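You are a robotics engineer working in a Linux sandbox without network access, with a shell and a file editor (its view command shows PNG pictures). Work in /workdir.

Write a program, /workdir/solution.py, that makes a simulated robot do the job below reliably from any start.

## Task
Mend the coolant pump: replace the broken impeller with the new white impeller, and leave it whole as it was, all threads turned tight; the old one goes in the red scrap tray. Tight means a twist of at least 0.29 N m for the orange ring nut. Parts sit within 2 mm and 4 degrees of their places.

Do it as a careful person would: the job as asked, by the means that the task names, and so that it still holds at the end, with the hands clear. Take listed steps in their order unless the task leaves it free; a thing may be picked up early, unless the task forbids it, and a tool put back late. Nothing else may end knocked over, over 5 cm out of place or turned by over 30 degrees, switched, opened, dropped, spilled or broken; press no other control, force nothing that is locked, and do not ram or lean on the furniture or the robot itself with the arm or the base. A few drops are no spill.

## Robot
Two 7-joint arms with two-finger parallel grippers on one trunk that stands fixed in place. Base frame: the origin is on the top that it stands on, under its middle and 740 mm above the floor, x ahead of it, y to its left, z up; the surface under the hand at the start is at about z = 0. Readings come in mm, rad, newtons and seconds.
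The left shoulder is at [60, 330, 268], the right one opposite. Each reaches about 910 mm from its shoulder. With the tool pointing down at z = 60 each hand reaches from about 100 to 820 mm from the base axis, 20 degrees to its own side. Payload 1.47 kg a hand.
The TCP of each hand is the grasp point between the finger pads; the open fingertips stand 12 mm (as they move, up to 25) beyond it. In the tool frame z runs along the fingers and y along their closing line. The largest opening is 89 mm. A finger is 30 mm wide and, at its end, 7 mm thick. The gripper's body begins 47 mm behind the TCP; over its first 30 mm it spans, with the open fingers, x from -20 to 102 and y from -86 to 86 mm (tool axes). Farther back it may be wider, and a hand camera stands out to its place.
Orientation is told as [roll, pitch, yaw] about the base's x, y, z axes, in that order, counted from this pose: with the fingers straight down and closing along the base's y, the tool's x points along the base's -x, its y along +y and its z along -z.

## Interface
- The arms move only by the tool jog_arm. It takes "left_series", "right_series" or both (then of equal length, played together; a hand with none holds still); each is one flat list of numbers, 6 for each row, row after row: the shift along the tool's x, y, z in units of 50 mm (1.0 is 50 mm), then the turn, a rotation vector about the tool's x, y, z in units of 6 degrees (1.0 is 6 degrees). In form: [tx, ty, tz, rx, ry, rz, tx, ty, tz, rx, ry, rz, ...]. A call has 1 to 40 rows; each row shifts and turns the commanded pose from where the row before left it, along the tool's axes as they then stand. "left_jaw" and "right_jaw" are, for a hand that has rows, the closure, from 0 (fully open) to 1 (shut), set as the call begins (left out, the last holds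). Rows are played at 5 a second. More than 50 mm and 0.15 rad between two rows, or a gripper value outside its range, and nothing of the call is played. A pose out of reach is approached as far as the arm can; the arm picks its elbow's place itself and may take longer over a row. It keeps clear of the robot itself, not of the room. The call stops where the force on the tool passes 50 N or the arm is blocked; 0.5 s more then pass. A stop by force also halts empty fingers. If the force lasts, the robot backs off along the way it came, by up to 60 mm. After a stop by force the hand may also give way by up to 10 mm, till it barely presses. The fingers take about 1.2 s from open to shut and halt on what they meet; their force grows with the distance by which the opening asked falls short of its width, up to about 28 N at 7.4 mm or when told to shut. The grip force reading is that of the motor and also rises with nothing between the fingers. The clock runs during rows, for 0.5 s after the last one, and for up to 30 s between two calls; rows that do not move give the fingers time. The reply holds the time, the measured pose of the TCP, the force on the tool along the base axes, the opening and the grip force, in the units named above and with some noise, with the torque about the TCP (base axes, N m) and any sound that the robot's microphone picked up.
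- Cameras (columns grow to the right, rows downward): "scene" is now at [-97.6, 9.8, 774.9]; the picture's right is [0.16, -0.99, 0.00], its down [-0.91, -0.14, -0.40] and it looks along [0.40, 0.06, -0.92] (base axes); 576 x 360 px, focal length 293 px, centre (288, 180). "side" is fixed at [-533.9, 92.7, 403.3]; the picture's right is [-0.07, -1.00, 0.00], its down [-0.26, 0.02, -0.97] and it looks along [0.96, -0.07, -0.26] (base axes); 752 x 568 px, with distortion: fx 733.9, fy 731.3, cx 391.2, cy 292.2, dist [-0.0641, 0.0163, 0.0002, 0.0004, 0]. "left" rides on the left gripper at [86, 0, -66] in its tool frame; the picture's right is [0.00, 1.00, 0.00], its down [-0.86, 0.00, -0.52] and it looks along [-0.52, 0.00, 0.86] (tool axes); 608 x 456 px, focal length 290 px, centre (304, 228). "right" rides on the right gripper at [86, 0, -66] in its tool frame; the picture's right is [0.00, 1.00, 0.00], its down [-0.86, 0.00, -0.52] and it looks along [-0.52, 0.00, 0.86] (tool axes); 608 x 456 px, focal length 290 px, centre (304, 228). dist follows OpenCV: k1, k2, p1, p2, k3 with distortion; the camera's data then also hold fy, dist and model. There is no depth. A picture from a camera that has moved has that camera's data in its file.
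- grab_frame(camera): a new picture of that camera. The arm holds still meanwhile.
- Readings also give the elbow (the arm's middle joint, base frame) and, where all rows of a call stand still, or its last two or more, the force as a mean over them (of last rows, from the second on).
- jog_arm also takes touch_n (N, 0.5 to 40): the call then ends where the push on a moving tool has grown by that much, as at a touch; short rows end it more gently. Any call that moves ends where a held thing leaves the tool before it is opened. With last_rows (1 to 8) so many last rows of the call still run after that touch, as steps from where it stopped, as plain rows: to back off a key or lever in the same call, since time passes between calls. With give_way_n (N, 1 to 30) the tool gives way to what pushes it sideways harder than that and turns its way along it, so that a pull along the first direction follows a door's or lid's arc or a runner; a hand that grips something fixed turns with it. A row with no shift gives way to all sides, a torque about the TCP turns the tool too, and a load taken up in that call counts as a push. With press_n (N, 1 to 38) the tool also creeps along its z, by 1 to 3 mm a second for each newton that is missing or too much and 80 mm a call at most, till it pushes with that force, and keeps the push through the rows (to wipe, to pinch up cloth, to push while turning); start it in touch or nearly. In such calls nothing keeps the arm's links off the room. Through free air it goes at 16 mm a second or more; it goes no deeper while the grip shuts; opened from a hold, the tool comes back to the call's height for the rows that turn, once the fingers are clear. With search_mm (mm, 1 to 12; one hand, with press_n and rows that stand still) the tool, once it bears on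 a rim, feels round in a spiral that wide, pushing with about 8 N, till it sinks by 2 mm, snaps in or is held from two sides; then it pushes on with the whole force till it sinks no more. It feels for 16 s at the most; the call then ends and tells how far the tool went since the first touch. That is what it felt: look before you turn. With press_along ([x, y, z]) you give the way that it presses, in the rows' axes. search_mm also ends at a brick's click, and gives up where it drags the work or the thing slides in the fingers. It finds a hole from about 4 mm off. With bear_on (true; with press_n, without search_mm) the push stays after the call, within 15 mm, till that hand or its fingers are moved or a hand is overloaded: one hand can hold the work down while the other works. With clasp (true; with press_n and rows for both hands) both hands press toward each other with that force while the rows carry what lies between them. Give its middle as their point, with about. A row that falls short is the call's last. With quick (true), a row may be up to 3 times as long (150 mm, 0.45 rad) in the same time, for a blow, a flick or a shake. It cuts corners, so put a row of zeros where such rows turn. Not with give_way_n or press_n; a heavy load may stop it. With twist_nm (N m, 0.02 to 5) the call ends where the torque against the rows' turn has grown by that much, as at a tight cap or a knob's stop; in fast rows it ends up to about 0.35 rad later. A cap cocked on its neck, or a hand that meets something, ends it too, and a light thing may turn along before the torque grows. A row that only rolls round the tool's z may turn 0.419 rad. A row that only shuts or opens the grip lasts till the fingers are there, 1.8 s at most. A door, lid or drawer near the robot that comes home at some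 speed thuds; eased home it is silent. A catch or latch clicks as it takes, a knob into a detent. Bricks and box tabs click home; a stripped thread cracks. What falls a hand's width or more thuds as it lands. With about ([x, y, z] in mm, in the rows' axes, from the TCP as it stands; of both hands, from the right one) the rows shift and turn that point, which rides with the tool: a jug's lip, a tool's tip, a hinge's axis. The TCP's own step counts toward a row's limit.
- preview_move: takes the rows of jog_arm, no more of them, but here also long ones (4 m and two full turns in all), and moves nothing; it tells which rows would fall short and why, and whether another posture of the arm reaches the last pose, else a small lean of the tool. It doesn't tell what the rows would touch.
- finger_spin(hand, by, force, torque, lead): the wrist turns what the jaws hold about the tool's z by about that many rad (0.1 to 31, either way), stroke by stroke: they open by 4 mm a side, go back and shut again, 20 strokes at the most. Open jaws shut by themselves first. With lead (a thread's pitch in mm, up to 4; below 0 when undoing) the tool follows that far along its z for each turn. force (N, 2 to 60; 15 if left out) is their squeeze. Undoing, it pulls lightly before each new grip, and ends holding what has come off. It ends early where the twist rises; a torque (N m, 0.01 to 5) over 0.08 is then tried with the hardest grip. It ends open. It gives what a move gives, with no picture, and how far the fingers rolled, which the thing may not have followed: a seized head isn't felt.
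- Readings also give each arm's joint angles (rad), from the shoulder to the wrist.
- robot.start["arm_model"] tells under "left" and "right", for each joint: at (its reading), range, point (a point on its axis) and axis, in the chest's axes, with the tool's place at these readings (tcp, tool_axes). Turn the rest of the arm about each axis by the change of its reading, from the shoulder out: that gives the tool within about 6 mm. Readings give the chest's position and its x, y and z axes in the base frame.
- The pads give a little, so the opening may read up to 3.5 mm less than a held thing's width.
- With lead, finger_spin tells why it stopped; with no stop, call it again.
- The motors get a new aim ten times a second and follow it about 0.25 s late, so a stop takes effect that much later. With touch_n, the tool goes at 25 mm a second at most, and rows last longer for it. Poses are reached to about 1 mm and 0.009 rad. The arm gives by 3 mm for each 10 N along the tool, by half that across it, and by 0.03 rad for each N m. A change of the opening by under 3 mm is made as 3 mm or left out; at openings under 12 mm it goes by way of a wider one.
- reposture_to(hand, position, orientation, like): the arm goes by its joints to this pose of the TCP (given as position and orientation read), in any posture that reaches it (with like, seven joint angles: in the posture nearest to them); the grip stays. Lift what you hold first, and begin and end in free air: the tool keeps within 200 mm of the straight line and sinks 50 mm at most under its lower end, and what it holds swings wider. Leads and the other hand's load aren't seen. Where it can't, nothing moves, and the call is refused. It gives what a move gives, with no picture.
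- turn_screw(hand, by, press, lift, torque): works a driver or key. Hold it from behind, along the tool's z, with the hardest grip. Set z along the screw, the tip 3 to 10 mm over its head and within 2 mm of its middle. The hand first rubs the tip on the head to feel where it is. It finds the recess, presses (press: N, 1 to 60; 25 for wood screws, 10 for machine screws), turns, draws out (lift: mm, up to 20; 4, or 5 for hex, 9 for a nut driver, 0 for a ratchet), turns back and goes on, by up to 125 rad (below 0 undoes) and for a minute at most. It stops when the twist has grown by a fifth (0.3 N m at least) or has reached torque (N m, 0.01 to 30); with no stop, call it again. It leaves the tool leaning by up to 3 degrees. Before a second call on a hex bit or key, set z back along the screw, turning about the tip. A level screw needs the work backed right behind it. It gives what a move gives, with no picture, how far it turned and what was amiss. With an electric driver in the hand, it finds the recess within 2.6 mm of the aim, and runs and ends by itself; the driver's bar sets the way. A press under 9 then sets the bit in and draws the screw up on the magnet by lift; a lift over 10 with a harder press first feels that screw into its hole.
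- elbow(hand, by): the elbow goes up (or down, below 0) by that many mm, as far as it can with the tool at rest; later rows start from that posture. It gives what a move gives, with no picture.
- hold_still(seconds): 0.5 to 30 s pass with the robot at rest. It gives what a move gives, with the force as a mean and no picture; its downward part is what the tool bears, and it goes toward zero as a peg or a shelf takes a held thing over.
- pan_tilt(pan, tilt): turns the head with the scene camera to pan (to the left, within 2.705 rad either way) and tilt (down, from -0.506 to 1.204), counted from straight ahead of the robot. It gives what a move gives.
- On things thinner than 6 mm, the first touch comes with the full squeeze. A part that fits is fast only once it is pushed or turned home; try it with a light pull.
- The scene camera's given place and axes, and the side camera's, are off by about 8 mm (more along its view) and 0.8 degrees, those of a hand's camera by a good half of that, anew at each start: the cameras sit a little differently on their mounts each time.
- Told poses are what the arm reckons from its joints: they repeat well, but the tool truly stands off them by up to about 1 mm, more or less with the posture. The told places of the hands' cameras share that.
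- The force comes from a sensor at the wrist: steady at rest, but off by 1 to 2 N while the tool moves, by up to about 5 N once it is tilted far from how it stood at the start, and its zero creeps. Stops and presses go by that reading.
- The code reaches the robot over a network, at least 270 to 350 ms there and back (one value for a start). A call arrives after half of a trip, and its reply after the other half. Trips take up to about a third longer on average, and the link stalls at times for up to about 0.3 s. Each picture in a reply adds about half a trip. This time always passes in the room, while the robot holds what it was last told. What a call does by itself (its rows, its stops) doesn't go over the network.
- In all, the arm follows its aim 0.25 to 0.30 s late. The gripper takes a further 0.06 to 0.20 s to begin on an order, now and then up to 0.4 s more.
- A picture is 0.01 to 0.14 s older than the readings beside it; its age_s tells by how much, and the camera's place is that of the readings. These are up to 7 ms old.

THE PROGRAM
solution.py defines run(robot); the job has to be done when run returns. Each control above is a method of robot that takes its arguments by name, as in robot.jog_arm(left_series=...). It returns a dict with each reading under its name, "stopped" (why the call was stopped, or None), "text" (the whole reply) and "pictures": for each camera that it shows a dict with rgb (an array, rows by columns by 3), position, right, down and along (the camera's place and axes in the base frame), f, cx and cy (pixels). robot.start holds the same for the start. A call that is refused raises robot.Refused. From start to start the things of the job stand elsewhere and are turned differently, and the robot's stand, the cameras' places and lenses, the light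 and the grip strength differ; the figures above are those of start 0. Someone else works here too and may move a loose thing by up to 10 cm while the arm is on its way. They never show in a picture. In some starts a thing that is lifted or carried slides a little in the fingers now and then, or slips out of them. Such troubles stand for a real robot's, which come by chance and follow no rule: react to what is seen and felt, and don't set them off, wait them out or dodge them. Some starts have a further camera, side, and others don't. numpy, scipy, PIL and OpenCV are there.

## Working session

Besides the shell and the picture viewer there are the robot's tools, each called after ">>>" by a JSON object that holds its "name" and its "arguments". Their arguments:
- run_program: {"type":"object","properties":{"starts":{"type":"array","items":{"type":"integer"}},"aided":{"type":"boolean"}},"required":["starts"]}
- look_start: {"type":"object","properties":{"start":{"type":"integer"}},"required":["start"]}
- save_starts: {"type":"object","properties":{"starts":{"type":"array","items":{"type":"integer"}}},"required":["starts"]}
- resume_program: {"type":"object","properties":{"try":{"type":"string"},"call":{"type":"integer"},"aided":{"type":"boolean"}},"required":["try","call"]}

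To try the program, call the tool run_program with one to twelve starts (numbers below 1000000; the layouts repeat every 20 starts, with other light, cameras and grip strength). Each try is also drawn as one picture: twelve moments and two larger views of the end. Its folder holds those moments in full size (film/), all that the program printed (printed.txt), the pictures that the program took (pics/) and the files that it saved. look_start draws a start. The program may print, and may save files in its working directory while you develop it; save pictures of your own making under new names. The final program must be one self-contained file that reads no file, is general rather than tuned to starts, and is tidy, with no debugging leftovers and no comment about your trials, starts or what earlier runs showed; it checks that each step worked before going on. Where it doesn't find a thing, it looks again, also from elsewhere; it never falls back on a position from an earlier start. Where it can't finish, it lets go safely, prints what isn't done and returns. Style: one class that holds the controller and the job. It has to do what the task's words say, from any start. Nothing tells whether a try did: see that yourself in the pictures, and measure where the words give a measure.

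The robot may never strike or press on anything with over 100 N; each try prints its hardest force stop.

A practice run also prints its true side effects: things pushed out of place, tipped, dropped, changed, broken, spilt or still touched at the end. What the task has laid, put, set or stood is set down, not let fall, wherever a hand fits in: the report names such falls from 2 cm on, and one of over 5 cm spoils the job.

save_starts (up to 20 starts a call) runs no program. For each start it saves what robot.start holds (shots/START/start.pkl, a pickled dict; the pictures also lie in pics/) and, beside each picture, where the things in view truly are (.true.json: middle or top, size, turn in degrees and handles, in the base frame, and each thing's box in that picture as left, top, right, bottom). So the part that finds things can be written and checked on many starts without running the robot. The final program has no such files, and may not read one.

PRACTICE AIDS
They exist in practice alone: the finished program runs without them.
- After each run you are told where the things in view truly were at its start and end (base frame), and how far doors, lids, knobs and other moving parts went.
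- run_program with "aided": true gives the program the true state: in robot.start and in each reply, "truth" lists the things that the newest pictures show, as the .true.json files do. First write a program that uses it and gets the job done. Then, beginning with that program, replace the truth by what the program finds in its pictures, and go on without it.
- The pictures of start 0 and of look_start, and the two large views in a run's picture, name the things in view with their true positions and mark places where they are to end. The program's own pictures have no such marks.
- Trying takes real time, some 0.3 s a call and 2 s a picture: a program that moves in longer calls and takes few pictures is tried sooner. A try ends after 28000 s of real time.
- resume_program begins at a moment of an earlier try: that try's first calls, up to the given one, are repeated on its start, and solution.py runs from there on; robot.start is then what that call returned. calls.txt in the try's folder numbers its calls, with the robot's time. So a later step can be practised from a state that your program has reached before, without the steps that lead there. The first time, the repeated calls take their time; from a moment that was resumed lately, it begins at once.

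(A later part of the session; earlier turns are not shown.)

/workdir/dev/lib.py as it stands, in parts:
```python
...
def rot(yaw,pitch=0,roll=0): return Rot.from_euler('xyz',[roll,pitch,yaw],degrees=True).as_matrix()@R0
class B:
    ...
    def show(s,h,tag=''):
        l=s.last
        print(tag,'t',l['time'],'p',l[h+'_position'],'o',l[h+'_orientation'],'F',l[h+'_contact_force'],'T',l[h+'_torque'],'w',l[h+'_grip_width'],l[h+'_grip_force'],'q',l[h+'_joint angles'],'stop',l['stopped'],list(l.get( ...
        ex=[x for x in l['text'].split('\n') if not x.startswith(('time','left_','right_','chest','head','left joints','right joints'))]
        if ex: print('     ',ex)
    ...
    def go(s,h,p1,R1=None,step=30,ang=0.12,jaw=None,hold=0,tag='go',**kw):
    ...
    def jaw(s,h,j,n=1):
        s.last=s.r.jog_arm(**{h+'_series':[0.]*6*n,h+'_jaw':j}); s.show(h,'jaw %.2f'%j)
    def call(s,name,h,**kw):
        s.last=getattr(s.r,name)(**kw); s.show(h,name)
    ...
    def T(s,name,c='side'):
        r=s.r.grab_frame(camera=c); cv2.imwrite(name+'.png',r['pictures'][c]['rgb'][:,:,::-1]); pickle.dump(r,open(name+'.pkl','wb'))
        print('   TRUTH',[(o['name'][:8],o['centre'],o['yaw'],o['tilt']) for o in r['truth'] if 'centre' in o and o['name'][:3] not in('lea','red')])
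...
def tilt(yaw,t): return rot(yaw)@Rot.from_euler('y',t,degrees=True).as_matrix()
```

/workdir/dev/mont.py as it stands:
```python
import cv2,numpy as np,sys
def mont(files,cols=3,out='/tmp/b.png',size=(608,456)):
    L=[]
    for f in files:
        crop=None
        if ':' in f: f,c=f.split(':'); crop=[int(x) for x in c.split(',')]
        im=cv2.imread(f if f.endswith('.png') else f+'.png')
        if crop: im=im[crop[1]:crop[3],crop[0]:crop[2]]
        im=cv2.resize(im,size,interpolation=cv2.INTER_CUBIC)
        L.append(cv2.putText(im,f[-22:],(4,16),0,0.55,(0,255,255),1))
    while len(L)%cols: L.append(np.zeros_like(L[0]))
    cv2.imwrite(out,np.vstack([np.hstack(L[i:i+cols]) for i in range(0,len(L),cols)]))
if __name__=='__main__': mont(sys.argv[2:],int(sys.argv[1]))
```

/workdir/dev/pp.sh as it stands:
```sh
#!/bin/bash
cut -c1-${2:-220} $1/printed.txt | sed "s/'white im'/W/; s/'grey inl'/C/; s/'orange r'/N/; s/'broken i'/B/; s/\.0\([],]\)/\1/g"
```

```bash
cd /workdir; dev/pp.sh runs/007_start0 1200
```

```text
go t 255.3 p [90.6, -150.8, 211] o [0, 0.003, -2.789] F [0, 0, 0] T [0, 0.01, 0.01] w 36.0 0.1 q [2.429, 0.098, -0.948, 2.023, 0.087, 1.065, 1.794] stop None []
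{'stopped': None, 'text': 'left hand would fall short: row 1, 2, 3, 4, 5, 6 (row 1: the arm would meet the other arm; short by 3.0 mm and 0.017 rad; no clear posture reaches the last pose from here; it does with the tool turned by [-0.524, 0, 0] rad about the base axes)', 'left hand would fall short': 'row 1, 2, 3, 4, 5, 6 (row 1: the arm would meet the other arm; short by 3.0 mm and 0.017 rad; no clear posture reaches the last pose from here; it does with the tool turned by [-0.524, 0, 0] rad about the base axes)', 'truth': [{'name': 'white impeller', 'centre': [56, -225, 27], 'size': [38, 38, 53], 'yaw': -150, 'tilt': 0, 'foot_top_z': [0, 53]}, {'name': 'grey inlet cover', 'centre': [311, -20, 21], 'size': [49, 49, 41], 'yaw': -135, 'tilt': 0, 'foot_top_z': [0, 41]}, {'name': 'orange ring nut', 'centre': [171, 160, 9], 'size': [58, 58, 18], 'yaw': 46, 'tilt': 0, 'foot_top_z': [0, 18]}, {'name': 'broken impeller', 'centre': [382, 212, 31], 'size': [38, 38, 53], 'yaw': -139, 'tilt': 0, 'foot_top_z': [4, 57]}, {'name': 'red scrap tray', 'top': [382, 212, 4], 'size': [140, 100], 'yaw': -135.0}],
180 0 [ 0.  0. -1.] 6 left hand would fall short: row 1, 2, 3, 4, 5, 6 (row 1: the arm would meet the other arm; short by 3.0 mm and 0.017 rad; no clear posture reaches the last pose from here; it does with the tool turned by [-0.524, 0, 0] rad about the base axes)
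180 -10 [-0.17  0.   -0.98] 7 left hand would fall short: row 2, 3, 4, 5, 6, 7 (row 2: the arm would meet the other arm; short by 32.0 mm and 0.122 rad; no clear posture reaches the last pose from here; it does with the tool turned by [-0.524, 0, 0.087] rad about the base axes)
180 -20 [-0.34  0.   -0.94] 6 left hand would fall short: row 2, 3, 4, 5, 6 (row 2: the arm would meet the other arm; short by 22.0 mm and 0.105 rad; no clear posture reaches the last pose from here; it does with the tool turned by [-0.489, 0, 0.175] rad about the base axes)
180 -30 [-0.5   0.   -0.87] 7 left hand would fall short: row 4, 5, 6, 7 (row 4: the arm would meet the robot's body; short by 15.0 mm and 0.0 rad; no clear posture reaches the last pose from here; it does with the tool turned by [-0.454, 0, 0.262] rad about the base axes)
225 0 [ 0.  0. -1.] 6 left hand would fall short: row 1, 2, 3, 4, 5, 6 (row 1: the arm would meet the other arm; short by 13.0 mm and 0.052 rad; no clear posture reaches the last pose from here; it does with the tool turned by [-0.262, 0, 0] rad about the base axes)
225 -10 [-0.12 -0.12 -0.98] 7 left hand would fall short: row 2, 3, 4, 5, 6, 7 (row 2: the arm would meet the other arm; short by 24.0 mm and 0.122 rad; another posture of the arm reaches the last pose)
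225 -20 [-0.24 -0.24 -0.94] 6 every row is in reach
225 -30 [-0.35 -0.35 -0.87] 7 every row is in reach
270 0 [ 0.  0. -1.] 8 left hand would fall short: row 2, 3, 4, 5, 6, 7, 8 (row 2: the arm would meet the other arm; short by 10.0 mm and 0.122 rad; no clear posture reaches the last pose from here; it does with the tool turned by [-0.262, 0, 0] rad about the base axes)
270 -10 [-0.   -0.17 -0.98] 9 left hand would fall short: row 3, 4, 5, 6, 7, 8, 9 (row 3: the arm would meet the other arm; short by 10.0 mm and 0.122 rad; another posture of the arm reaches the last pose)
270 -20 [-0.   -0.34 -0.94] 8 every row is in reach
270 -30 [-0.   -0.5  -0.87] 9 every row is in reach
```

```bash
cd /workdir; cat > dev/e7.py <<'EOF'
def run(robot):
    b=B(robot); h='left'; Y=rot(135)
    b.go(h,[110,-120,210],tilt(225,-20),jaw=0.6)
    R1=tilt(225,-20); g=np.array([56,-225,41.])-R1[:,2]*24; a=g-R1[:,2]*60
    b.go(h,a,R1,hold=2); b.T('g0',h)
    b.go(h,g,R1,hold=2,step=10,touch_n=5); b.T('g1',h)
    b.jaw(h,1); b.T('g2',h); b.T('g2s')
    b.go(h,g+[20,30,60],R1,hold=2); b.T('g3',h)
    off=R1.T@(np.array([56,-225,0.])-g)
    R2=tilt(135,-20); t=np.array([226,57,0.])-R2@off
    b.go(h,[150,-80,220],R1)
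    b.go(h,t+[0,0,140],R2,hold=2); b.T('g4',h); b.T('g4s')
    b.go(h,t+[0,0,78],R2,step=3,touch_n=3); b.T('g5',h)
    b.jaw(h,0.7); b.T('g6',h)
    b.go(h,[226,57,200],R2); b.go(h,[226,57,180],Y,hold=2); b.T('g7',h)
    b.go(h,[311,-20,200],Y,jaw=0.45)
    b.go(h,[311,-20,80],Y,hold=2); b.T('c0',h)
    b.go(h,[311,-20,36],Y,hold=2,step=10)
    b.jaw(h,1)
    b.go(h,[311,-20,200],Y)
    b.go(h,[226,57,200],Y,hold=2); b.T('c1',h)
    b.go(h,[226,57,145],Y,step=3,touch_n=3); b.T('c2',h)
    b.jaw(h,0.5)
    b.go(h,[226,57,200],Y,hold=2,jaw=0.1); b.T('c3',h)
    N=rot(45)
    b.go(h,[171,160,200],N)
    b.go(h,[171,160,70],N,hold=2); b.T('n0',h)
    b.go(h,[171,160,23],N,hold=2,step=10,touch_n=5)
    b.jaw(h,0.6); b.T('n1',h)
    b.go(h,[171,160,200],N)
    b.go(h,[226,57,200],rot(135)); b.go(h,[226,57,190],rot(225),hold=2); b.T('n2',h)
    b.go(h,[226,57,130],rot(225),step=3,touch_n=3); b.T('n3',h); b.T('n3s')
EOF
cat dev/lib.py dev/model0.py dev/e7.py > solution.py
```

```text
(no output)
```

>>> {"name": "resume_program", "arguments": {"try": "runs/006_start0", "call": 104, "aided": true}}

```text
start 0: the program ran to its end; ended at 335 s after 47 calls; force stops 0; side effects: cp nut is still touched; picture: runs/008_start0/film.png
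truly, at the start (base frame, mm): white impeller middle [103.0, -179.0, 27.0], turned -156.0 degrees; grey inlet cover middle [226.0, 57.0, 135.0], turned -135.0 degrees; orange ring nut middle [226.0, 57.0, 120.0], turned -135.0 degrees; red scrap tray top [382.0, 212.0, 4.0], turned -135.0 degrees; leaflet middle [591.0, 56.0, 133.0], turned -139.0 degrees; red scrap tray middle [382.0, 212.0, 15.0], turned -135.0 degrees
truly, at the end (base frame, mm): grey inlet cover middle [227.0, 56.0, 135.0], turned -136.0 degrees; orange ring nut middle [226.0, 57.0, 126.0], turned -129.0 degrees; broken impeller middle [382.0, 212.0, 31.0], turned -139.0 degrees; red scrap tray top [382.0, 212.0, 4.0], turned -135.0 degrees; red scrap tray middle [382.0, 212.0, 15.0], turned -135.0 degrees; leaflet middle [591.0, 56.0, 133.0], turned -139.0 degrees
.0, 0.1] T [0.01, 0.01, 0.02] w 79.4 0.0 q [1.958, -1.557, -1.274, 3.033, -1.271, 1.588, -0.499] stop None []
   TRUTH [('white im', [226.0, 57.0, 111.0], 121.0, 0), ('grey inl', [227.0, 56.0, 135.0], -136.0, 0), ('orange r', [171.0, 160.0, 9.0], 46.0, 0), ('broken i', [382.0, 212.0, 31.0], -139.0, 0)]
go t 317.1 p [171.3, 159.5, 23.3] o [-0.002, -0.003, 0.78] F [-0.2, 0.2, 0.0] T [-0.04, -0.04, 0.02] w 79.4 0.1 q [1.95, -1.478, -1.532, 3.056, -1.529, 1.484, -0.497] stop None []
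jaw 0.60 t 318.8 p [171.2, 159.4, 23.4] o [-0.004, -0.003, 0.78] F [-0.2, 0.2, 0.3] T [-0.03, -0.03, 0.02] w 58.1 27.9 q [1.95, -1.478, -1.532, 3.056, -1.529, 1.484, -0.497] stop None []
   TRUTH [('white im', [226.0, 57.0, 111.0], 121.0, 0), ('grey inl', [227.0, 56.0, 135.0], -136.0, 0), ('orange r', [171.0, 160.0, 9.0], 46.0, 0), ('broken i', [382.0, 212.0, 31.0], -139.0, 0)]
go t 321.3 p [171.1, 160.5, 199.2] o [0.0, 0.0, 0.789] F [0.3, -0.1, 0.0] T [0.0, 0.03, 0.01] w 58.1 28.0 q [2.147, -1.532, -0.752, 2.787, -0.775, 1.791, -0.452] stop None []
go t 324.9 p [226.8, 57.3, 200.6] o [0.003, 0.004, 2.356] F [-0.4, 0.3, -0.1] T [-0.05, -0.05, 0.02] w 57.7 28.2 q [2.133, -0.888, -0.932, 2.536, -0.7, 1.307, 0.855] stop None []
go t 328.9 p [225.7, 56.6, 189.5] o [-0.004, 0.002, -2.362] F [-0.2, 0.0, -0.2] T [0.01, -0.03, 0.01] w 57.7 27.9 q [1.813, -0.632, -0.719, 2.581, -0.449, 1.11, 2.192] stop None []
   TRUTH [('white im', [226.0, 57.0, 111.0], 121.0, 0), ('grey inl', [227.0, 56.0, 135.0], -136.0, 0), ('orange r', [226.0, 57.0, 176.0], -129.0, 0), ('broken i', [382.0, 212.0, 31.0], -139.0, 0)]
go t 333.9 p [225.8, 56.4, 140.1] o [0.0, -0.005, -2.353] F [-0.4, -0.2, 0.5] T [-0.04, -0.02, 0.03] w 57.7 28.0 q [1.82, -0.541, -0.798, 2.672, -0.475, 0.922, 2.189] stop stopped in row 18 (left hand): the force on the tool changed by as much as was asked; the commanded pose now lies on the row's line, as far along as the tool got []
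      ["stopped in row 18 (left hand): the force on the tool changed by as much as was asked; the commanded pose now lies on the row's line, as far along as the tool got"]
   TRUTH [('white im', [226.0, 57.0, 111.0], 121.0, 0), ('grey inl', [227.0, 56.0, 135.0], -136.0, 0), ('orange r', [226.0, 57.0, 126.0], -129.0, 0), ('broken i', [382.0, 212.0, 31.0], -139.0, 0)]
   TRUTH [('white im', [226.0, 57.0, 111.0], 121.0, 0), ('grey inl', [227.0, 56.0, 135.0], -136.0, 0), ('orange r', [226.0, 57.0, 126.0], -129.0, 0), ('broken i', [382.0, 212.0, 31.0], -139.0, 0)]
```

```bash
cd /workdir; dev/pp.sh runs/008_start0 | sed 's/q \[.*\] stop/stop/' | grep -v "^ *\[.stopped"; tail -2 runs/008_start0/calls.txt; cd runs/008_start0;  python3 /workdir/dev/mont.py 3 g0 g2 g3 g4 g5 g7 c2 n2 n3
```

```text
go t 256.1 p [110.1, -120.4, 210.1] o [-0.002, -0.347, -2.361] F [-0.1, -0.1, 0.1] T [0.05, -0.02, 0.03] w 36.0 0.1 stop None []
go t 258.4 p [76.9, -204.4, 120.2] o [0, -0.349, -2.356] F [0, 0, 0.2] T [0.03, 0, 0.02] w 36.0 0.0 stop None []
   TRUTH [(W, [56, -225, 27], -150, 0), (C, [311, -20, 21], -135, 0), (N, [171, 160, 9], 46, 0), (B, [382, 212, 31], -139, 0)]
go t 262.5 p [62.5, -220.2, 64.6] o [0, -0.349, -2.355] F [-0.2, -0.3, 0.3] T [0.07, -0.03, 0.02] w 36.0 0.0 stop None []
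   TRUTH [(W, [56, -225, 27], -150, 0), (C, [311, -20, 21], -135, 0), (N, [171, 160, 9], 46, 0), (B, [382, 212, 31], -139, 0)]
jaw 1.00 t 264.8 p [62.4, -220.1, 64.6] o [0, -0.349, -2.355] F [-0.1, -0.4, 0.3] T [0.07, -0.01, 0.02] w 12.9 27.8 stop None []
   TRUTH [(W, [57, -227, 27], -149, 0), (C, [311, -20, 21], -135, 0), (N, [171, 160, 9], 46, 0), (B, [382, 212, 31], -139, 0)]
   TRUTH [(W, [57, -227, 27], -149, 0), (C, [311, -20, 21], -135, 0), (N, [171, 160, 9], 46, 0), (B, [382, 212, 31], -139, 0)]
go t 267.6 p [81.7, -189.1, 123.2] o [0, -0.349, -2.355] F [0.2, -0.1, -0.5] T [0.04, 0.03, 0.01] w 12.9 28.2 stop None []
   TRUTH [(W, [76, -196, 85], -149, 0), (C, [311, -20, 21], -135, 0), (N, [171, 160, 9], 46, 0), (B, [382, 212, 31], -139, 0)]
go t 270.1 p [148.8, -78.9, 219.4] o [0.002, -0.351, -2.356] F [0, 0, -0.3] T [0.03, 0, 0.02] w 12.9 28.1 stop None []
go t 274.1 p [232.4, 50.2, 203.4] o [0, -0.353, 2.359] F [0.1, 0.1, -0.6] T [-0.01, 0, 0.03] w 12.9 28.1 stop None []
   TRUTH [(W, [226, 57, 165], 121, 0), (C, [311, -20, 21], -135, 0), (N, [171, 160, 9], 46, 0), (B, [382, 212, 31], -139, 0)]
   TRUTH [(W, [226, 57, 165], 121, 0), (C, [311, -20, 21], -135, 0), (N, [171, 160, 9], 46, 0), (B, [382, 212, 31], -139, 0)]
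go t 279.9 p [232, 50.4, 149.1] o [0.005, -0.347, 2.358] F [0.4, 0.1, 1.1] T [0.03, -0.06, 0.01] w 12.9 28.1 stop stopped in row 20 (left hand): the force on the t
   TRUTH [(W, [226, 57, 111], 121, 0), (C, [311, -20, 21], -135, 0), (N, [171, 160, 9], 46, 0), (B, [382, 212, 31], -139, 0)]
jaw 0.70 t 281.8 p [232, 50.4, 149.1] o [0.005, -0.347, 2.358] F [0.1, -0.2, 0.2] T [0.02, 0, 0.02] w 26.9 0.1 stop None []
   TRUTH [(W, [226, 57, 111], 121, 0), (C, [311, -20, 21], -135, 0), (N, [171, 160, 9], 46, 0), (B, [382, 212, 31], -139, 0)]
go t 283.5 p [225.4, 57.3, 200] o [0, -0.345, 2.351] F [-0.4, -0.2, 0] T [0.02, -0.06, 0] w 26.9 0.1 stop None []
go t 285.4 p [226, 56.8, 179.6] o [-0.005, -0.002, 2.358] F [-0.1, 0.1, -0.1] T [-0.03, -0.03, 0.01] w 26.9 0.0 stop None []
   TRUTH [(W, [226, 57, 111], 121, 0), (C, [311, -20, 21], -135, 0), (N, [171, 160, 9], 46, 0), (B, [382, 212, 31], -139, 0)]
go t 287.5 p [311.9, -20.7, 200.5] o [0.003, -0.004, 2.358] F [-0.1, -0.1, -0.3] T [0.01, -0.02, 0.02] w 48.6 0.0 stop None []
go t 289.8 p [310.3, -19.6, 79.6] o [0.002, 0.005, 2.349] F [-0.1, 0.2, 0.2] T [-0.03, -0.01, 0.02] w 48.6 0.1 stop None []
   TRUTH [(W, [226, 57, 111], 121, 0), (C, [311, -20, 21], -135, 0), (N, [171, 160, 9], 46, 0), (B, [382, 212, 31], -139, 0)]
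go t 292.5 p [310.7, -19.5, 36] o [0, 0.001, 2.358] F [-0.1, 0.1, 0] T [-0.02, -0.01, 0.02] w 48.6 0.1 stop None []
jaw 1.00 t 294.3 p [310.7, -19.5, 36.1] o [0, 0.001, 2.358] F [-0.1, 0.1, 0.4] T [-0.03, 0.02, 0.02] w 22.8 27.6 stop None []
go t 296.4 p [312, -20.6, 200.4] o [0, -0.003, 2.356] F [0.1, -0.1, -0.5] T [0.01, 0.01, 0.01] w 22.8 27.7 stop None []
go t 298.4 p [225.9, 57, 199.2] o [-0.002, -0.001, 2.356] F [-0.1, -0.2, 0] T [0.04, -0.02, 0.02] w 22.8 27.7 stop None []
   TRUTH [(W, [226, 57, 111], 121, 0), (C, [227, 57, 184], -136, 0), (N, [171, 160, 9], 46, 0), (B, [382, 212, 31], -139, 0)]
go t 303.5 p [225.7, 56.5, 149.7] o [-0.002, 0, 2.356] F [0.1, 0.3, 0.6] T [-0.03, 0.03, 0.03] w 22.8 28.8 stop stopped in row 19 (left hand): the force on the tool 
   TRUTH [(W, [226, 57, 111], 121, 0), (C, [227, 56, 135], -136, 0), (N, [171, 160, 9], 46, 0), (B, [382, 212, 31], -139, 0)]
jaw 0.50 t 305.6 p [225.7, 56.5, 149.7] o [-0.002, 0, 2.356] F [0.1, -0.1, 0.3] T [0.01, 0.02, 0.02] w 44.8 0.1 stop None []
go t 307.3 p [225.9, 57.1, 200.5] o [-0.002, 0, 2.356] F [0, 0.1, 0] T [-0.01, 0, 0.01] w 79.4 0.1 stop None []
   TRUTH [(W, [226, 57, 111], 121, 0), (C, [227, 56, 135], -136, 0), (N, [171, 160, 9], 46, 0), (B, [382, 212, 31], -139, 0)]
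go t 311.4 p [170.9, 159.7, 200] o [0, 0.003, 0.785] F [0.1, 0.2, 0] T [-0.03, 0.02, 0.02] w 79.4 0.0 stop None []
go t 313.6 p [170.3, 160, 69.4] o [0.002, 0.004, 0.789] F [0.1, 0, 0.1] T [0.01, 0.01, 0.02] w 79.4 0.0 stop None []
   TRUTH [(W, [226, 57, 111], 121, 0), (C, [227, 56, 135], -136, 0), (N, [171, 160, 9], 46, 0), (B, [382, 212, 31], -139, 0)]
go t 317.1 p [171.3, 159.5, 23.3] o [-0.002, -0.003, 0.78] F [-0.2, 0.2, 0] T [-0.04, -0.04, 0.02] w 79.4 0.1 stop None []
jaw 0.60 t 318.8 p [171.2, 159.4, 23.4] o [-0.004, -0.003, 0.78] F [-0.2, 0.2, 0.3] T [-0.03, -0.03, 0.02] w 58.1 27.9 stop None []
   TRUTH [(W, [226, 57, 111], 121, 0), (C, [227, 56, 135], -136, 0), (N, [171, 160, 9], 46, 0), (B, [382, 212, 31], -139, 0)]
go t 321.3 p [171.1, 160.5, 199.2] o [0, 0, 0.789] F [0.3, -0.1, 0] T [0, 0.03, 0.01] w 58.1 28.0 stop None []
go t 324.9 p [226.8, 57.3, 200.6] o [0.003, 0.004, 2.356] F [-0.4, 0.3, -0.1] T [-0.05, -0.05, 0.02] w 57.7 28.2 stop None []
go t 328.9 p [225.7, 56.6, 189.5] o [-0.004, 0.002, -2.362] F [-0.2, 0, -0.2] T [0.01, -0.03, 0.01] w 57.7 27.9 stop None []
   TRUTH [(W, [226, 57, 111], 121, 0), (C, [227, 56, 135], -136, 0), (N, [226, 57, 176], -129, 0), (B, [382, 212, 31], -139, 0)]
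go t 333.9 p [225.8, 56.4, 140.1] o [0, -0.005, -2.353] F [-0.4, -0.2, 0.5] T [-0.04, -0.02, 0.03] w 57.7 28.0 stop stopped in row 18 (left hand): the force on the 
   TRUTH [(W, [226, 57, 111], 121, 0), (C, [227, 56, 135], -136, 0), (N, [226, 57, 126], -129, 0), (B, [382, 212, 31], -139, 0)]
   TRUTH [(W, [226, 57, 111], 121, 0), (C, [227, 56, 135], -136, 0), (N, [226, 57, 126], -129, 0), (B, [382, 212, 31], -139, 0)]
150 334.2 s grab_frame
151 334.6 s grab_frame
```

View /tmp/b.png

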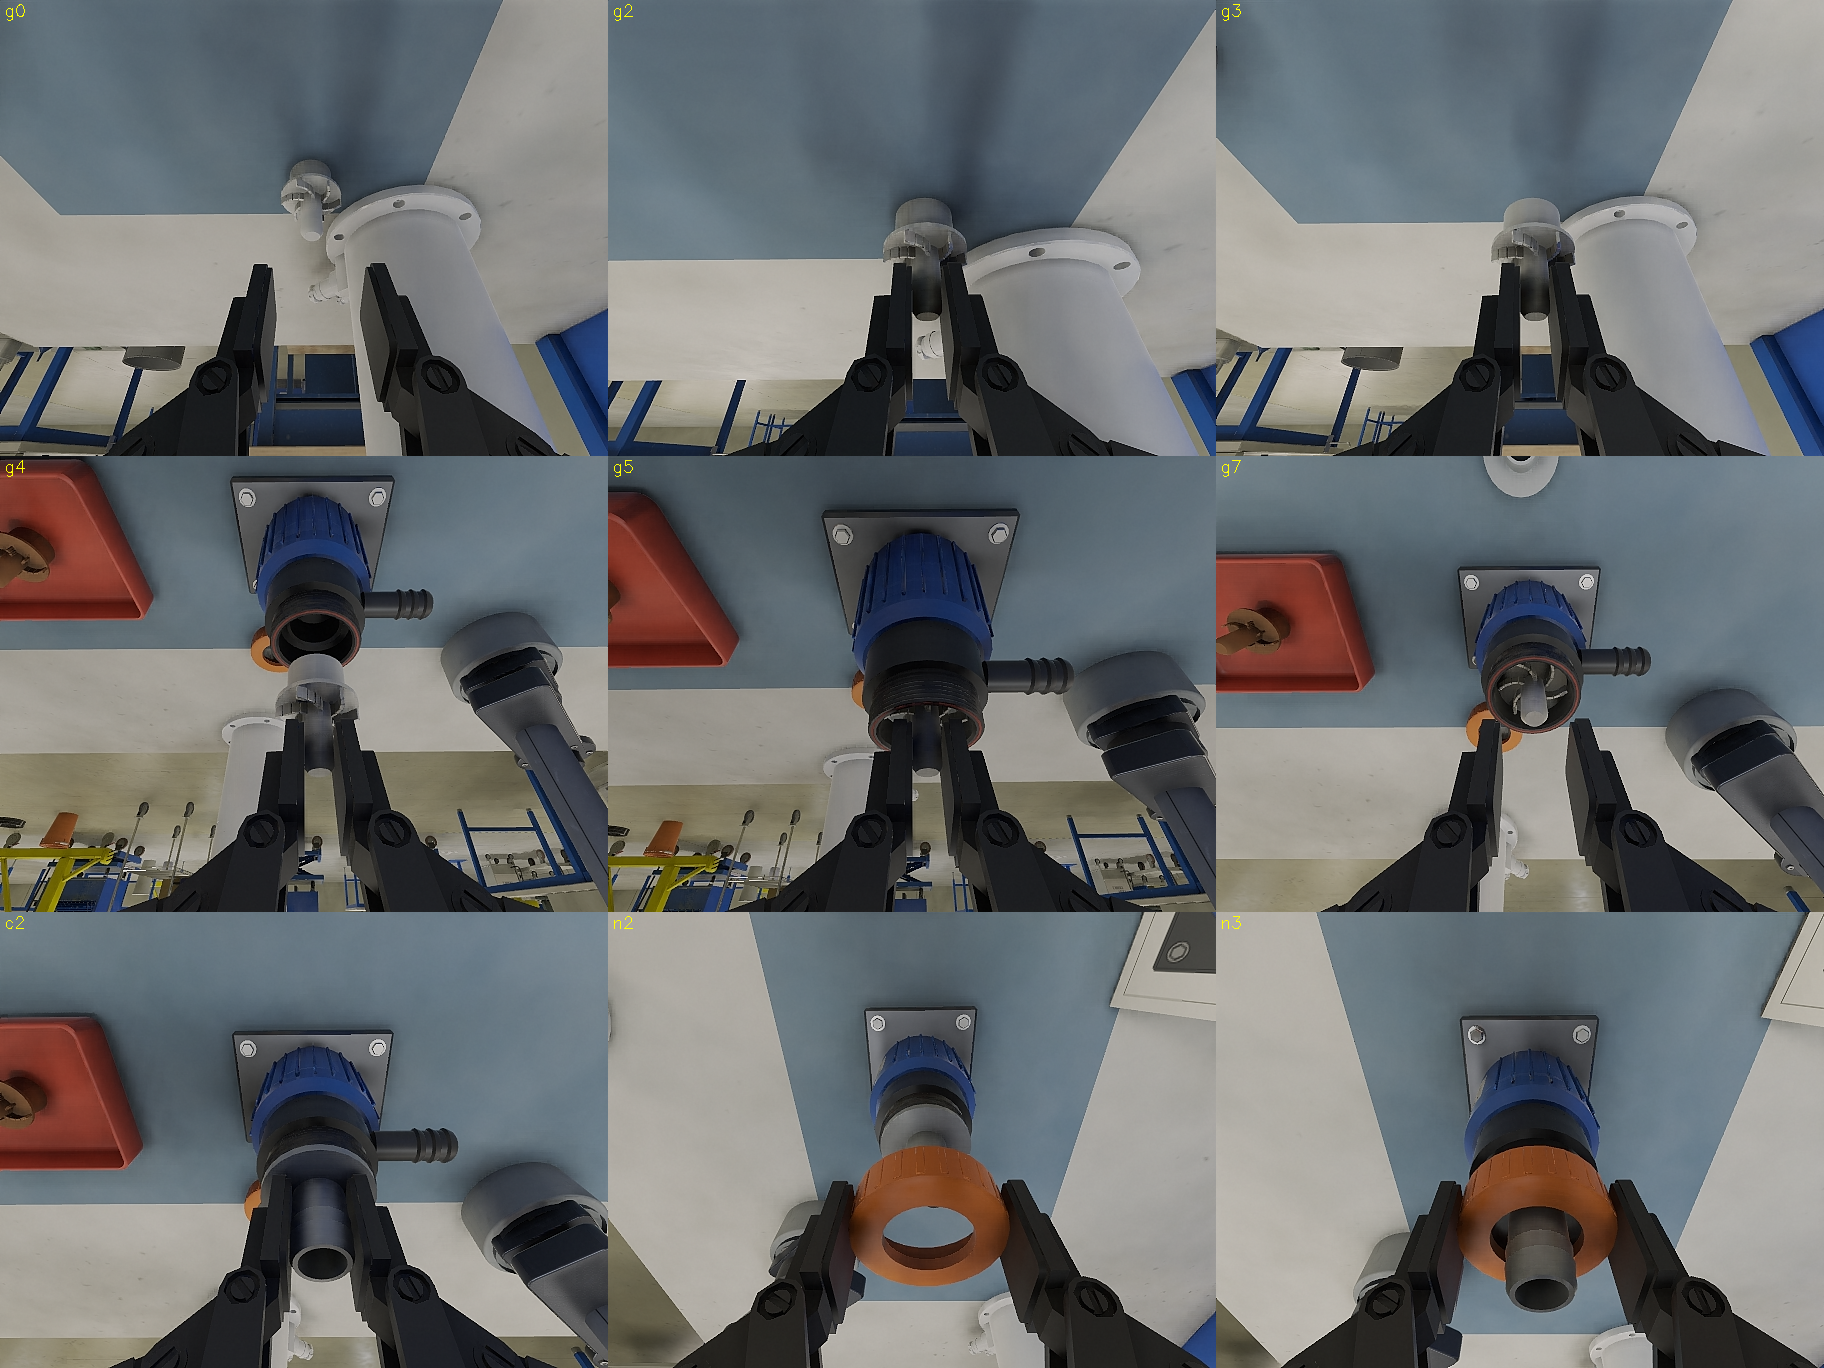

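```bash
cd /workdir; cat > dev/e8.py <<'EOF'
def run(robot):
    b=B(robot); h='left'
    def turn(a,dz=0,step=0.3,**kw):
        n=int(np.ceil(abs(a)/step))
        b.last=robot.jog_arm(left_series=[0,0,dz/n/50,0,0,a/n/np.radians(6)]*n+[0]*12,**kw); b.show(h,'turn %.2f'%a)
        return b.last['stopped']
    b.last=robot.jog_arm(left_series=[0,0,1.0/50,0,0,0]+[0]*18); b.show(h)
    for k in range(5):
        st=turn(2.2,2.2/np.pi,twist_nm=0.15)
        if not st: st=turn(2.2,2.2/np.pi,twist_nm=0.15)
        b.T('t%d'%k)
        if st: break
        b.jaw(h,0.2)
        turn(-4.4,0,step=0.41)
        b.jaw(h,0.6)
    for k in range(25):
        turn(0.05)
        if abs(b.last[h+'_torque'][2])>1.2: break
    b.T('end')
EOF
cat dev/lib.py dev/model0.py dev/e8.py > solution.py
```

```text
(no output)
```

>>> {"name": "resume_program", "arguments": {"try": "runs/008_start0", "call": 151, "aided": true}}

```text
start 0: the program ran to its end; ended at 428 s after 53 calls; force stops 0; side effects: cp nut is still touched; picture: runs/009_start0/film.png
truly, at the start (base frame, mm): white impeller middle [103.0, -179.0, 27.0], turned -156.0 degrees; grey inlet cover middle [226.0, 57.0, 135.0], turned -135.0 degrees; orange ring nut middle [226.0, 57.0, 120.0], turned -135.0 degrees; red scrap tray top [382.0, 212.0, 4.0], turned -135.0 degrees; leaflet middle [591.0, 56.0, 133.0], turned -139.0 degrees; red scrap tray middle [382.0, 212.0, 15.0], turned -135.0 degrees
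truly, at the end (base frame, mm): grey inlet cover middle [227.0, 56.0, 135.0], turned -136.0 degrees; orange ring nut middle [226.0, 57.0, 120.0], turned -151.0 degrees; broken impeller middle [382.0, 212.0, 31.0], turned -139.0 degrees; red scrap tray top [382.0, 212.0, 4.0], turned -135.0 degrees; red scrap tray middle [382.0, 212.0, 15.0], turned -135.0 degrees; leaflet middle [591.0, 56.0, 133.0], turned -139.0 degrees
-0.798, -1.108, 2.641, -0.806, 1.096, 0.623] stop None []
turn 0.05 t 411.3 p [226.3, 55.4, 132.8] o [-0.004, -0.001, 2.049] F [-0.3, -0.2, 0.2] T [-0.06, 0.12, 0.44] w 58.1 28.4 q [2.175, -0.805, -1.112, 2.639, -0.813, 1.101, 0.578] stop None []
turn 0.05 t 412.8 p [225.9, 55.7, 132.9] o [-0.003, -0.002, 1.99] F [-0.2, 0.6, 0.6] T [-0.16, 0.04, 0.26] w 57.7 28.1 q [2.189, -0.829, -1.122, 2.639, -0.833, 1.121, 0.534] stop None []
turn 0.05 t 414.2 p [225.9, 55.7, 132.9] o [-0.004, -0.002, 1.944] F [-0.2, 0.2, 0.4] T [-0.1, 0.09, 0.33] w 57.0 28.1 q [2.194, -0.836, -1.124, 2.637, -0.838, 1.126, 0.492] stop None []
turn 0.05 t 415.6 p [226.0, 55.5, 133.0] o [-0.004, -0.002, 1.903] F [-0.3, -1.2, 0.0] T [-0.05, 0.05, 0.64] w 56.7 27.5 q [2.197, -0.84, -1.127, 2.637, -0.841, 1.129, 0.454] stop None []
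turn 0.05 t 417.1 p [226.2, 55.2, 132.9] o [-0.003, -0.002, 1.859] F [-0.9, -1.3, 0.7] T [0.03, -0.01, 0.8] w 57.0 28.3 q [2.203, -0.845, -1.131, 2.635, -0.846, 1.133, 0.414] stop None []
turn 0.05 t 418.6 p [226.0, 56.5, 132.9] o [-0.002, -0.002, 1.807] F [-1.3, 3.0, 1.2] T [-0.05, -0.07, 0.79] w 57.7 28.3 q [2.203, -0.855, -1.131, 2.637, -0.852, 1.141, 0.365] stop None []
turn 0.05 t 420.0 p [226.0, 55.6, 133.0] o [-0.003, -0.004, 1.75] F [0.4, 0.6, -0.1] T [0.01, 0.01, 0.5] w 58.1 27.8 q [2.213, -0.859, -1.138, 2.632, -0.859, 1.147, 0.316] stop None []
turn 0.05 t 421.4 p [226.0, 55.7, 133.0] o [-0.004, -0.002, 1.698] F [-0.6, -0.4, -0.1] T [-0.05, 0.07, 0.63] w 58.1 27.9 q [2.227, -0.881, -1.145, 2.632, -0.876, 1.162, 0.278] stop None []
turn 0.05 t 422.9 p [226.0, 55.8, 133.0] o [0.001, -0.004, 1.647] F [-0.4, 0.2, 0.3] T [-0.06, -0.01, 0.52] w 58.1 27.9 q [2.232, -0.888, -1.152, 2.628, -0.878, 1.171, 0.227] stop None []
turn 0.05 t 424.3 p [226.0, 55.9, 133.0] o [0.0, -0.005, 1.592] F [-0.5, 0.6, 0.3] T [-0.05, -0.15, 0.39] w 57.7 28.4 q [2.238, -0.895, -1.154, 2.627, -0.883, 1.176, 0.178] stop None []
turn 0.05 t 425.8 p [225.9, 55.9, 133.0] o [0.0, -0.005, 1.541] F [0.2, 0.7, 0.3] T [-0.08, -0.08, 0.17] w 57.0 28.2 q [2.241, -0.902, -1.155, 2.627, -0.89, 1.183, 0.133] stop None []
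turn 0.05 t 427.2 p [226.0, 56.0, 132.9] o [0.0, -0.007, 1.501] F [-0.5, 2.4, 0.9] T [-0.2, -0.11, 0.2] w 56.7 27.6 q [2.244, -0.908, -1.155, 2.627, -0.894, 1.189, 0.094] stop None []
   TRUTH [('white im', [226.0, 57.0, 111.0], 121.0, 0), ('grey inl', [227.0, 56.0, 135.0], -136.0, 0), ('orange r', [226.0, 57.0, 120.0], -151.0, 0), ('broken i', [382.0, 212.0, 31.0], -139.0, 0)]
```

```bash
cd /workdir; dev/pp.sh runs/009_start0 300| grep -v "^ *\[.stopped" | sed 's/(W.*(N/(N/; s/, (B.*//'
```

```text
 t 336.4 p [225.8, 56.5, 140.5] o [0.002, -0.003, -2.351] F [-0.6, 0.9, 2.8] T [0.05, 0, 0.03] w 58.1 27.7 q [1.824, -0.543, -0.801, 2.672, -0.48, 0.925, 2.194] stop None []
turn 2.20 t 339.2 p [226, 55.9, 139.7] o [0.002, 0.003, 1.728] F [0.3, -2.3, 2.4] T [-0.08, -0.09, 0.05] w 58.1 27.4 q [2.201, -0.876, -1.115, 2.628, -0.848, 1.164, 0.288] stop None []
turn 2.20 t 342.1 p [226.1, 56, 139.1] o [0.005, 0.001, -0.47] F [2.1, -0.2, 3] T [0.14, -0.18, 0.06] w 58.1 27.9 q [2.423, -1.272, -1.194, 2.583, -1.096, 1.513, -1.707] stop None []
   TRUTH [(N, [226, 57, 125], -26, 0)
jaw 0.20 t 344.1 p [225.6, 56.5, 137.8] o [-0.003, 0.007, -0.47] F [-0.3, -0.1, 0.1] T [0.01, -0.05, 0.02] w 71.0 0.0 q [2.416, -1.279, -1.199, 2.587, -1.098, 1.508, -1.71] stop None []
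turn -4.40 t 347.5 p [225.3, 56.3, 137.7] o [0, 0, -2.349] F [-0.2, 0.1, 0] T [-0.01, -0.03, 0.02] w 71.0 0.1 q [1.834, -0.538, -0.81, 2.674, -0.485, 0.918, 2.203] stop None []
jaw 0.60 t 349.1 p [225.5, 56.1, 137.9] o [0, 0, -2.351] F [0.9, -1, 0.8] T [-0.02, -0.04, 0.02] w 58.1 28.1 q [1.834, -0.538, -0.81, 2.674, -0.487, 0.918, 2.203] stop None []
turn 2.20 t 352.0 p [225.8, 56.3, 137.1] o [0.002, -0.002, 1.728] F [-1, -0.2, 0.5] T [0.04, -0.48, -0.03] w 58.1 27.8 q [2.21, -0.874, -1.126, 2.628, -0.853, 1.164, 0.291] stop None []
turn 2.20 t 354.8 p [226, 55.9, 136.8] o [0, -0.003, -0.473] F [3.9, -2.3, 0] T [-0.07, 0.07, 0.04] w 57.7 28.2 q [2.416, -1.276, -1.199, 2.592, -1.11, 1.504, -1.709] stop None []
   TRUTH [(N, [226, 57, 123], 81, 0)
jaw 0.20 t 356.9 p [225.2, 56.2, 136.4] o [-0.005, 0.004, -0.473] F [-0.5, 0.1, -0.1] T [-0.01, -0.07, 0.02] w 70.7 0.1 q [2.414, -1.281, -1.201, 2.592, -1.105, 1.503, -1.712] stop None []
turn -4.40 t 360.3 p [225.3, 56.6, 136.3] o [-0.001, 0.002, -2.356] F [-0.1, -0.1, 0] T [0.01, -0.01, 0.02] w 70.7 0.1 q [1.841, -0.538, -0.817, 2.676, -0.49, 0.918, 2.199] stop None []
jaw 0.60 t 362.0 p [225.6, 56.1, 136.7] o [0, 0.002, -2.347] F [0.8, -1.4, 0.7] T [-0.03, -0.07, 0.03] w 57.0 27.5 q [1.84, -0.536, -0.815, 2.674, -0.489, 0.916, 2.206] stop None []
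turn 2.20 t 364.8 p [226, 56.2, 135.8] o [0, -0.004, 1.728] F [-0.1, 0.6, 1.6] T [-0.06, -0.32, 0] w 57.0 27.6 q [2.215, -0.876, -1.133, 2.628, -0.86, 1.166, 0.295] stop None []
turn 2.20 t 367.7 p [226.2, 55.9, 134.7] o [-0.002, 0, -0.475] F [1.6, -0.8, 0.7] T [-0.6, 0.33, 0.04] w 56.7 27.7 q [2.416, -1.278, -1.206, 2.592, -1.112, 1.501, -1.712] stop None []
   TRUTH [(N, [226, 57, 122], -173, 0)
jaw 0.20 t 370.4 p [225.9, 56.1, 134.2] o [-0.002, -0.003, -0.48] F [0, -0.1, 0.2] T [0.02, 0.01, 0.02] w 71.0 0.1 q [2.414, -1.278, -1.208, 2.595, -1.115, 1.499, -1.716] stop None []
turn -4.40 t 373.8 p [225.7, 56.7, 134.7] o [-0.002, 0, -2.355] F [-0.1, 0.1, 0.1] T [-0.01, -0.02, 0.02] w 71.0 0.1 q [1.847, -0.536, -0.826, 2.677, -0.492, 0.911, 2.201] stop None []
jaw 0.60 t 375.5 p [225.9, 56.4, 135.1] o [-0.002, 0, -2.357] F [0.8, -1, 0.5] T [0.05, -0.02, 0.01] w 57.7 27.7 q [1.847, -0.536, -0.826, 2.676, -0.494, 0.911, 2.199] stop None []
turn 2.20 t 378.3 p [226, 56.3, 134.4] o [-0.002, 0, 1.723] F [0.6, 1.4, 4.3] T [0.08, -0.17, 0.03] w 57.7 27.7 q [2.217, -0.878, -1.136, 2.634, -0.867, 1.161, 0.297] stop None []
turn 2.20 t 381.2 p [226.1, 56, 133.6] o [0.003, 0, -0.476] F [2.8, 3.2, 5.1] T [-0.23, 0.09, 0.06] w 57.7 28.0 q [2.421, -1.278, -1.21, 2.592, -1.114, 1.503, -1.71] stop None []
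   TRUTH [(N, [226, 57, 120], -65, 0)
jaw 0.20 t 383.5 p [226, 56.1, 133.3] o [0.002, 0, -0.473] F [0.1, 0.1, 0.1] T [-0.02, 0.01, 0.02] w 70.7 0.1 q [2.419, -1.276, -1.21, 2.594, -1.114, 1.501, -1.709] stop None []
turn -4.40 t 387.0 p [225.5, 57, 133.1] o [-0.002, -0.001, -2.353] F [0.1, 0.4, 0.1] T [-0.05, 0, 0.02] w 70.7 0.1 q [1.859, -0.539, -0.841, 2.679, -0.504, 0.909, 2.21] stop None []
jaw 0.60 t 388.4 p [225.9, 56.5, 133.5] o [0, -0.001, -2.354] F [0.8, -0.1, 1] T [-0.14, 0.01, 0.06] w 58.1 27.8 q [1.857, -0.541, -0.841, 2.679, -0.506, 0.908, 2.21] stop None []
turn 2.20 t 390.5 p [226, 56.1, 133.3] o [0, -0.002, 2.726] F [-0.2, 0.7, 2.2] T [-0.48, 0.19, -0.12] w 58.1 28.2 q [2.065, -0.686, -1.028, 2.656, -0.693, 1.011, 1.155] stop stopped in row 5 (left hand): the torque grew by the amount asked; the commanded pose is now the measured one []
   TRUTH [(N, [226, 57, 120], -133, 0)
turn 0.05 t 392.5 p [225.8, 56.2, 133.2] o [0, -0.002, 2.681] F [0.4, -1.4, 0] T [0.4, -0.14, 0.08] w 58.1 27.9 q [2.082, -0.703, -1.044, 2.655, -0.714, 1.023, 1.127] stop None []
turn 0.05 t 394.0 p [225.8, 56.2, 133.1] o [-0.001, 0, 2.638] F [0.1, -2.9, 0] T [0.26, -0.21, -0.08] w 57.7 27.7 q [2.087, -0.709, -1.045, 2.655, -0.719, 1.028, 1.089] stop None []
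turn 0.05 t 395.4 p [225.8, 56.2, 133] o [-0.003, 0, 2.588] F [0.4, -2.7, 0.3] T [0.12, -0.19, -0.01] w 57.7 28.0 q [2.094, -0.712, -1.051, 2.653, -0.726, 1.031, 1.045] stop None []
turn 0.05 t 396.9 p [225.9, 56.1, 133] o [-0.005, 0.002, 2.532] F [-0.3, 2, 2] T [-0.09, -0.03, 0.31] w 57.7 28.4 q [2.1, -0.717, -1.054, 2.653, -0.733, 1.037, 0.997] stop None []
turn 0.05 t 398.3 p [225.9, 56.1, 133] o [-0.002, -0.005, 2.487] F [-0.5, 2.9, 1.7] T [-0.62, 0.24, 0.05] w 57.0 27.9 q [2.11, -0.724, -1.065, 2.648, -0.733, 1.044, 0.951] stop None []
turn 0.05 t 399.8 p [225.8, 56.2, 132.9] o [-0.002, 0, 2.436] F [-0.2, 2.8, 1.6] T [-0.24, 0.27, 0.55] w 56.7 27.7 q [2.121, -0.742, -1.072, 2.649, -0.754, 1.052, 0.918] stop None []
turn 0.05 t 401.2 p [225.8, 56.3, 133.1] o [0, 0, 2.389] F [0, -2.4, 0.1] T [0.2, -0.35, -0.25] w 56.7 27.5 q [2.122, -0.75, -1.075, 2.651, -0.761, 1.056, 0.874] stop None []
turn 0.05 t 402.6 p [225.9, 56.2, 133.1] o [-0.002, 0, 2.346] F [0.3, 0.1, 0.4] T [-0.46, 0.34, 0.66] w 56.7 27.9 q [2.129, -0.754, -1.079, 2.648, -0.764, 1.061, 0.834] stop None []
turn 0.05 t 404.1 p [225.9, 56.1, 133.1] o [-0.002, -0.002, 2.304] F [0.4, -0.9, 0] T [-0.27, 0.14, 0.79] w 57.0 28.1 q [2.135, -0.759, -1.084, 2.648, -0.77, 1.065, 0.796] stop None []
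turn 0.05 t 405.5 p [226, 56, 133.1] o [-0.002, -0.002, 2.264] F [-1.2, -0.4, 0.3] T [0.01, 0.09, 0.99] w 57.0 28.2 q [2.15, -0.777, -1.096, 2.644, -0.787, 1.08, 0.77] stop None []
turn 0.05 t 407.0 p [226.2, 55.7, 133] o [-0.002, -0.002, 2.21] F [-0.3, -0.9, 0.3] T [-0.15, 0.15, 0.84] w 57.7 27.5 q [2.157, -0.784, -1.1, 2.642, -0.794, 1.086, 0.723] stop None []
turn 0.05 t 408.4 p [226.2, 55.7, 133] o [-0.002, -0.002, 2.154] F [-0.6, 0, 0.1] T [-0.05, -0.04, 0.64] w 58.1 27.7 q [2.162, -0.791, -1.105, 2.641, -0.801, 1.091, 0.67] stop None []
turn 0.05 t 409.8 p [226.2, 55.6, 132.9] o [-0.002, -0.002, 2.102] F [-0.8, -0.5, 0.1] T [0, -0.01, 0.49] w 58.1 27.9 q [2.169, -0.798, -1.108, 2.641, -0.806, 1.096, 0.623] stop None []
turn 0.05 t 411.3 p [226.3, 55.4, 132.8] o [-0.004, -0.001, 2.049] F [-0.3, -0.2, 0.2] T [-0.06, 0.12, 0.44] w 58.1 28.4 q [2.175, -0.805, -1.112, 2.639, -0.813, 1.101, 0.578] stop None []
turn 0.05 t 412.8 p [225.9, 55.7, 132.9] o [-0.003, -0.002, 1.99] F [-0.2, 0.6, 0.6] T [-0.16, 0.04, 0.26] w 57.7 28.1 q [2.189, -0.829, -1.122, 2.639, -0.833, 1.121, 0.534] stop None []
turn 0.05 t 414.2 p [225.9, 55.7, 132.9] o [-0.004, -0.002, 1.944] F [-0.2, 0.2, 0.4] T [-0.1, 0.09, 0.33] w 57.0 28.1 q [2.194, -0.836, -1.124, 2.637, -0.838, 1.126, 0.492] stop None []
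turn 0.05 t 415.6 p [226, 55.5, 133] o [-0.004, -0.002, 1.903] F [-0.3, -1.2, 0] T [-0.05, 0.05, 0.64] w 56.7 27.5 q [2.197, -0.84, -1.127, 2.637, -0.841, 1.129, 0.454] stop None []
turn 0.05 t 417.1 p [226.2, 55.2, 132.9] o [-0.003, -0.002, 1.859] F [-0.9, -1.3, 0.7] T [0.03, -0.01, 0.8] w 57.0 28.3 q [2.203, -0.845, -1.131, 2.635, -0.846, 1.133, 0.414] stop None []
turn 0.05 t 418.6 p [226, 56.5, 132.9] o [-0.002, -0.002, 1.807] F [-1.3, 3, 1.2] T [-0.05, -0.07, 0.79] w 57.7 28.3 q [2.203, -0.855, -1.131, 2.637, -0.852, 1.141, 0.365] stop None []
turn 0.05 t 420.0 p [226, 55.6, 133] o [-0.003, -0.004, 1.75] F [0.4, 0.6, -0.1] T [0.01, 0.01, 0.5] w 58.1 27.8 q [2.213, -0.859, -1.138, 2.632, -0.859, 1.147, 0.316] stop None []
turn 0.05 t 421.4 p [226, 55.7, 133] o [-0.004, -0.002, 1.698] F [-0.6, -0.4, -0.1] T [-0.05, 0.07, 0.63] w 58.1 27.9 q [2.227, -0.881, -1.145, 2.632, -0.876, 1.162, 0.278] stop None []
turn 0.05 t 422.9 p [226, 55.8, 133] o [0.001, -0.004, 1.647] F [-0.4, 0.2, 0.3] T [-0.06, -0.01, 0.52] w 58.1 27.9 q [2.232, -0.888, -1.152, 2.628, -0.878, 1.171, 0.227] stop None []
turn 0.05 t 424.3 p [226, 55.9, 133] o [0, -0.005, 1.592] F [-0.5, 0.6, 0.3] T [-0.05, -0.15, 0.39] w 57.7 28.4 q [2.238, -0.895, -1.154, 2.627, -0.883, 1.176, 0.178] stop None []
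turn 0.05 t 425.8 p [225.9, 55.9, 133] o [0, -0.005, 1.541] F [0.2, 0.7, 0.3] T [-0.08, -0.08, 0.17] w 57.0 28.2 q [2.241, -0.902, -1.155, 2.627, -0.89, 1.183, 0.133] stop None []
turn 0.05 t 427.2 p [226, 56, 132.9] o [0, -0.007, 1.501] F [-0.5, 2.4, 0.9] T [-0.2, -0.11, 0.2] w 56.7 27.6 q [2.244, -0.908, -1.155, 2.627, -0.894, 1.189, 0.094] stop None []
   TRUTH [(N, [226, 57, 120], -151, 0)
```

```bash
cd /workdir; grep -n -E " (38[0-9]|39[0-2])\." runs/009_start0/calls.txt; cat > dev/e9.py <<'EOF'
def run(robot):
    b=B(robot); h='left'
    def turn(a,dz=0,step=0.3,hold=2,**kw):
        n=int(np.ceil(abs(a)/step))
        b.last=robot.jog_arm(left_series=[0,0,dz/n/50,0,0,a/n/np.radians(6)]*n+[0]*6*hold,**kw); b.show(h,'turn %.2f'%a)
        return b.last['stopped']
    def mean(n=6):
        T=[robot.hold_still(seconds=0.5)[h+'_torque'][2] for i in range(n)]; print('   Tz',T,np.mean(T).round(2))
    turn(0.6)
    mean()
    b.call('finger_spin',h,hand=h,by=2.0,lead=2,force=28,torque=0.45); print(b.last['text'][-300:])
    b.T('a')
    b.jaw(h,0.6)
    for k in range(6):
        turn(0.015); mean(4)
    b.T('a')
    for k in range(10):
        turn(-0.025); mean(4)
    b.T('a')
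EOF
cat dev/lib.py dev/model0.py dev/e9.py > solution.py
```

```text
172:172 381.2 s jog_arm
173:173 381.5 s grab_frame
174:174 383.5 s jog_arm
175:175 387.0 s jog_arm
176:176 388.4 s jog_arm
177:177 390.5 s jog_arm
178:178 390.9 s grab_frame
179:179 392.5 s jog_arm
```

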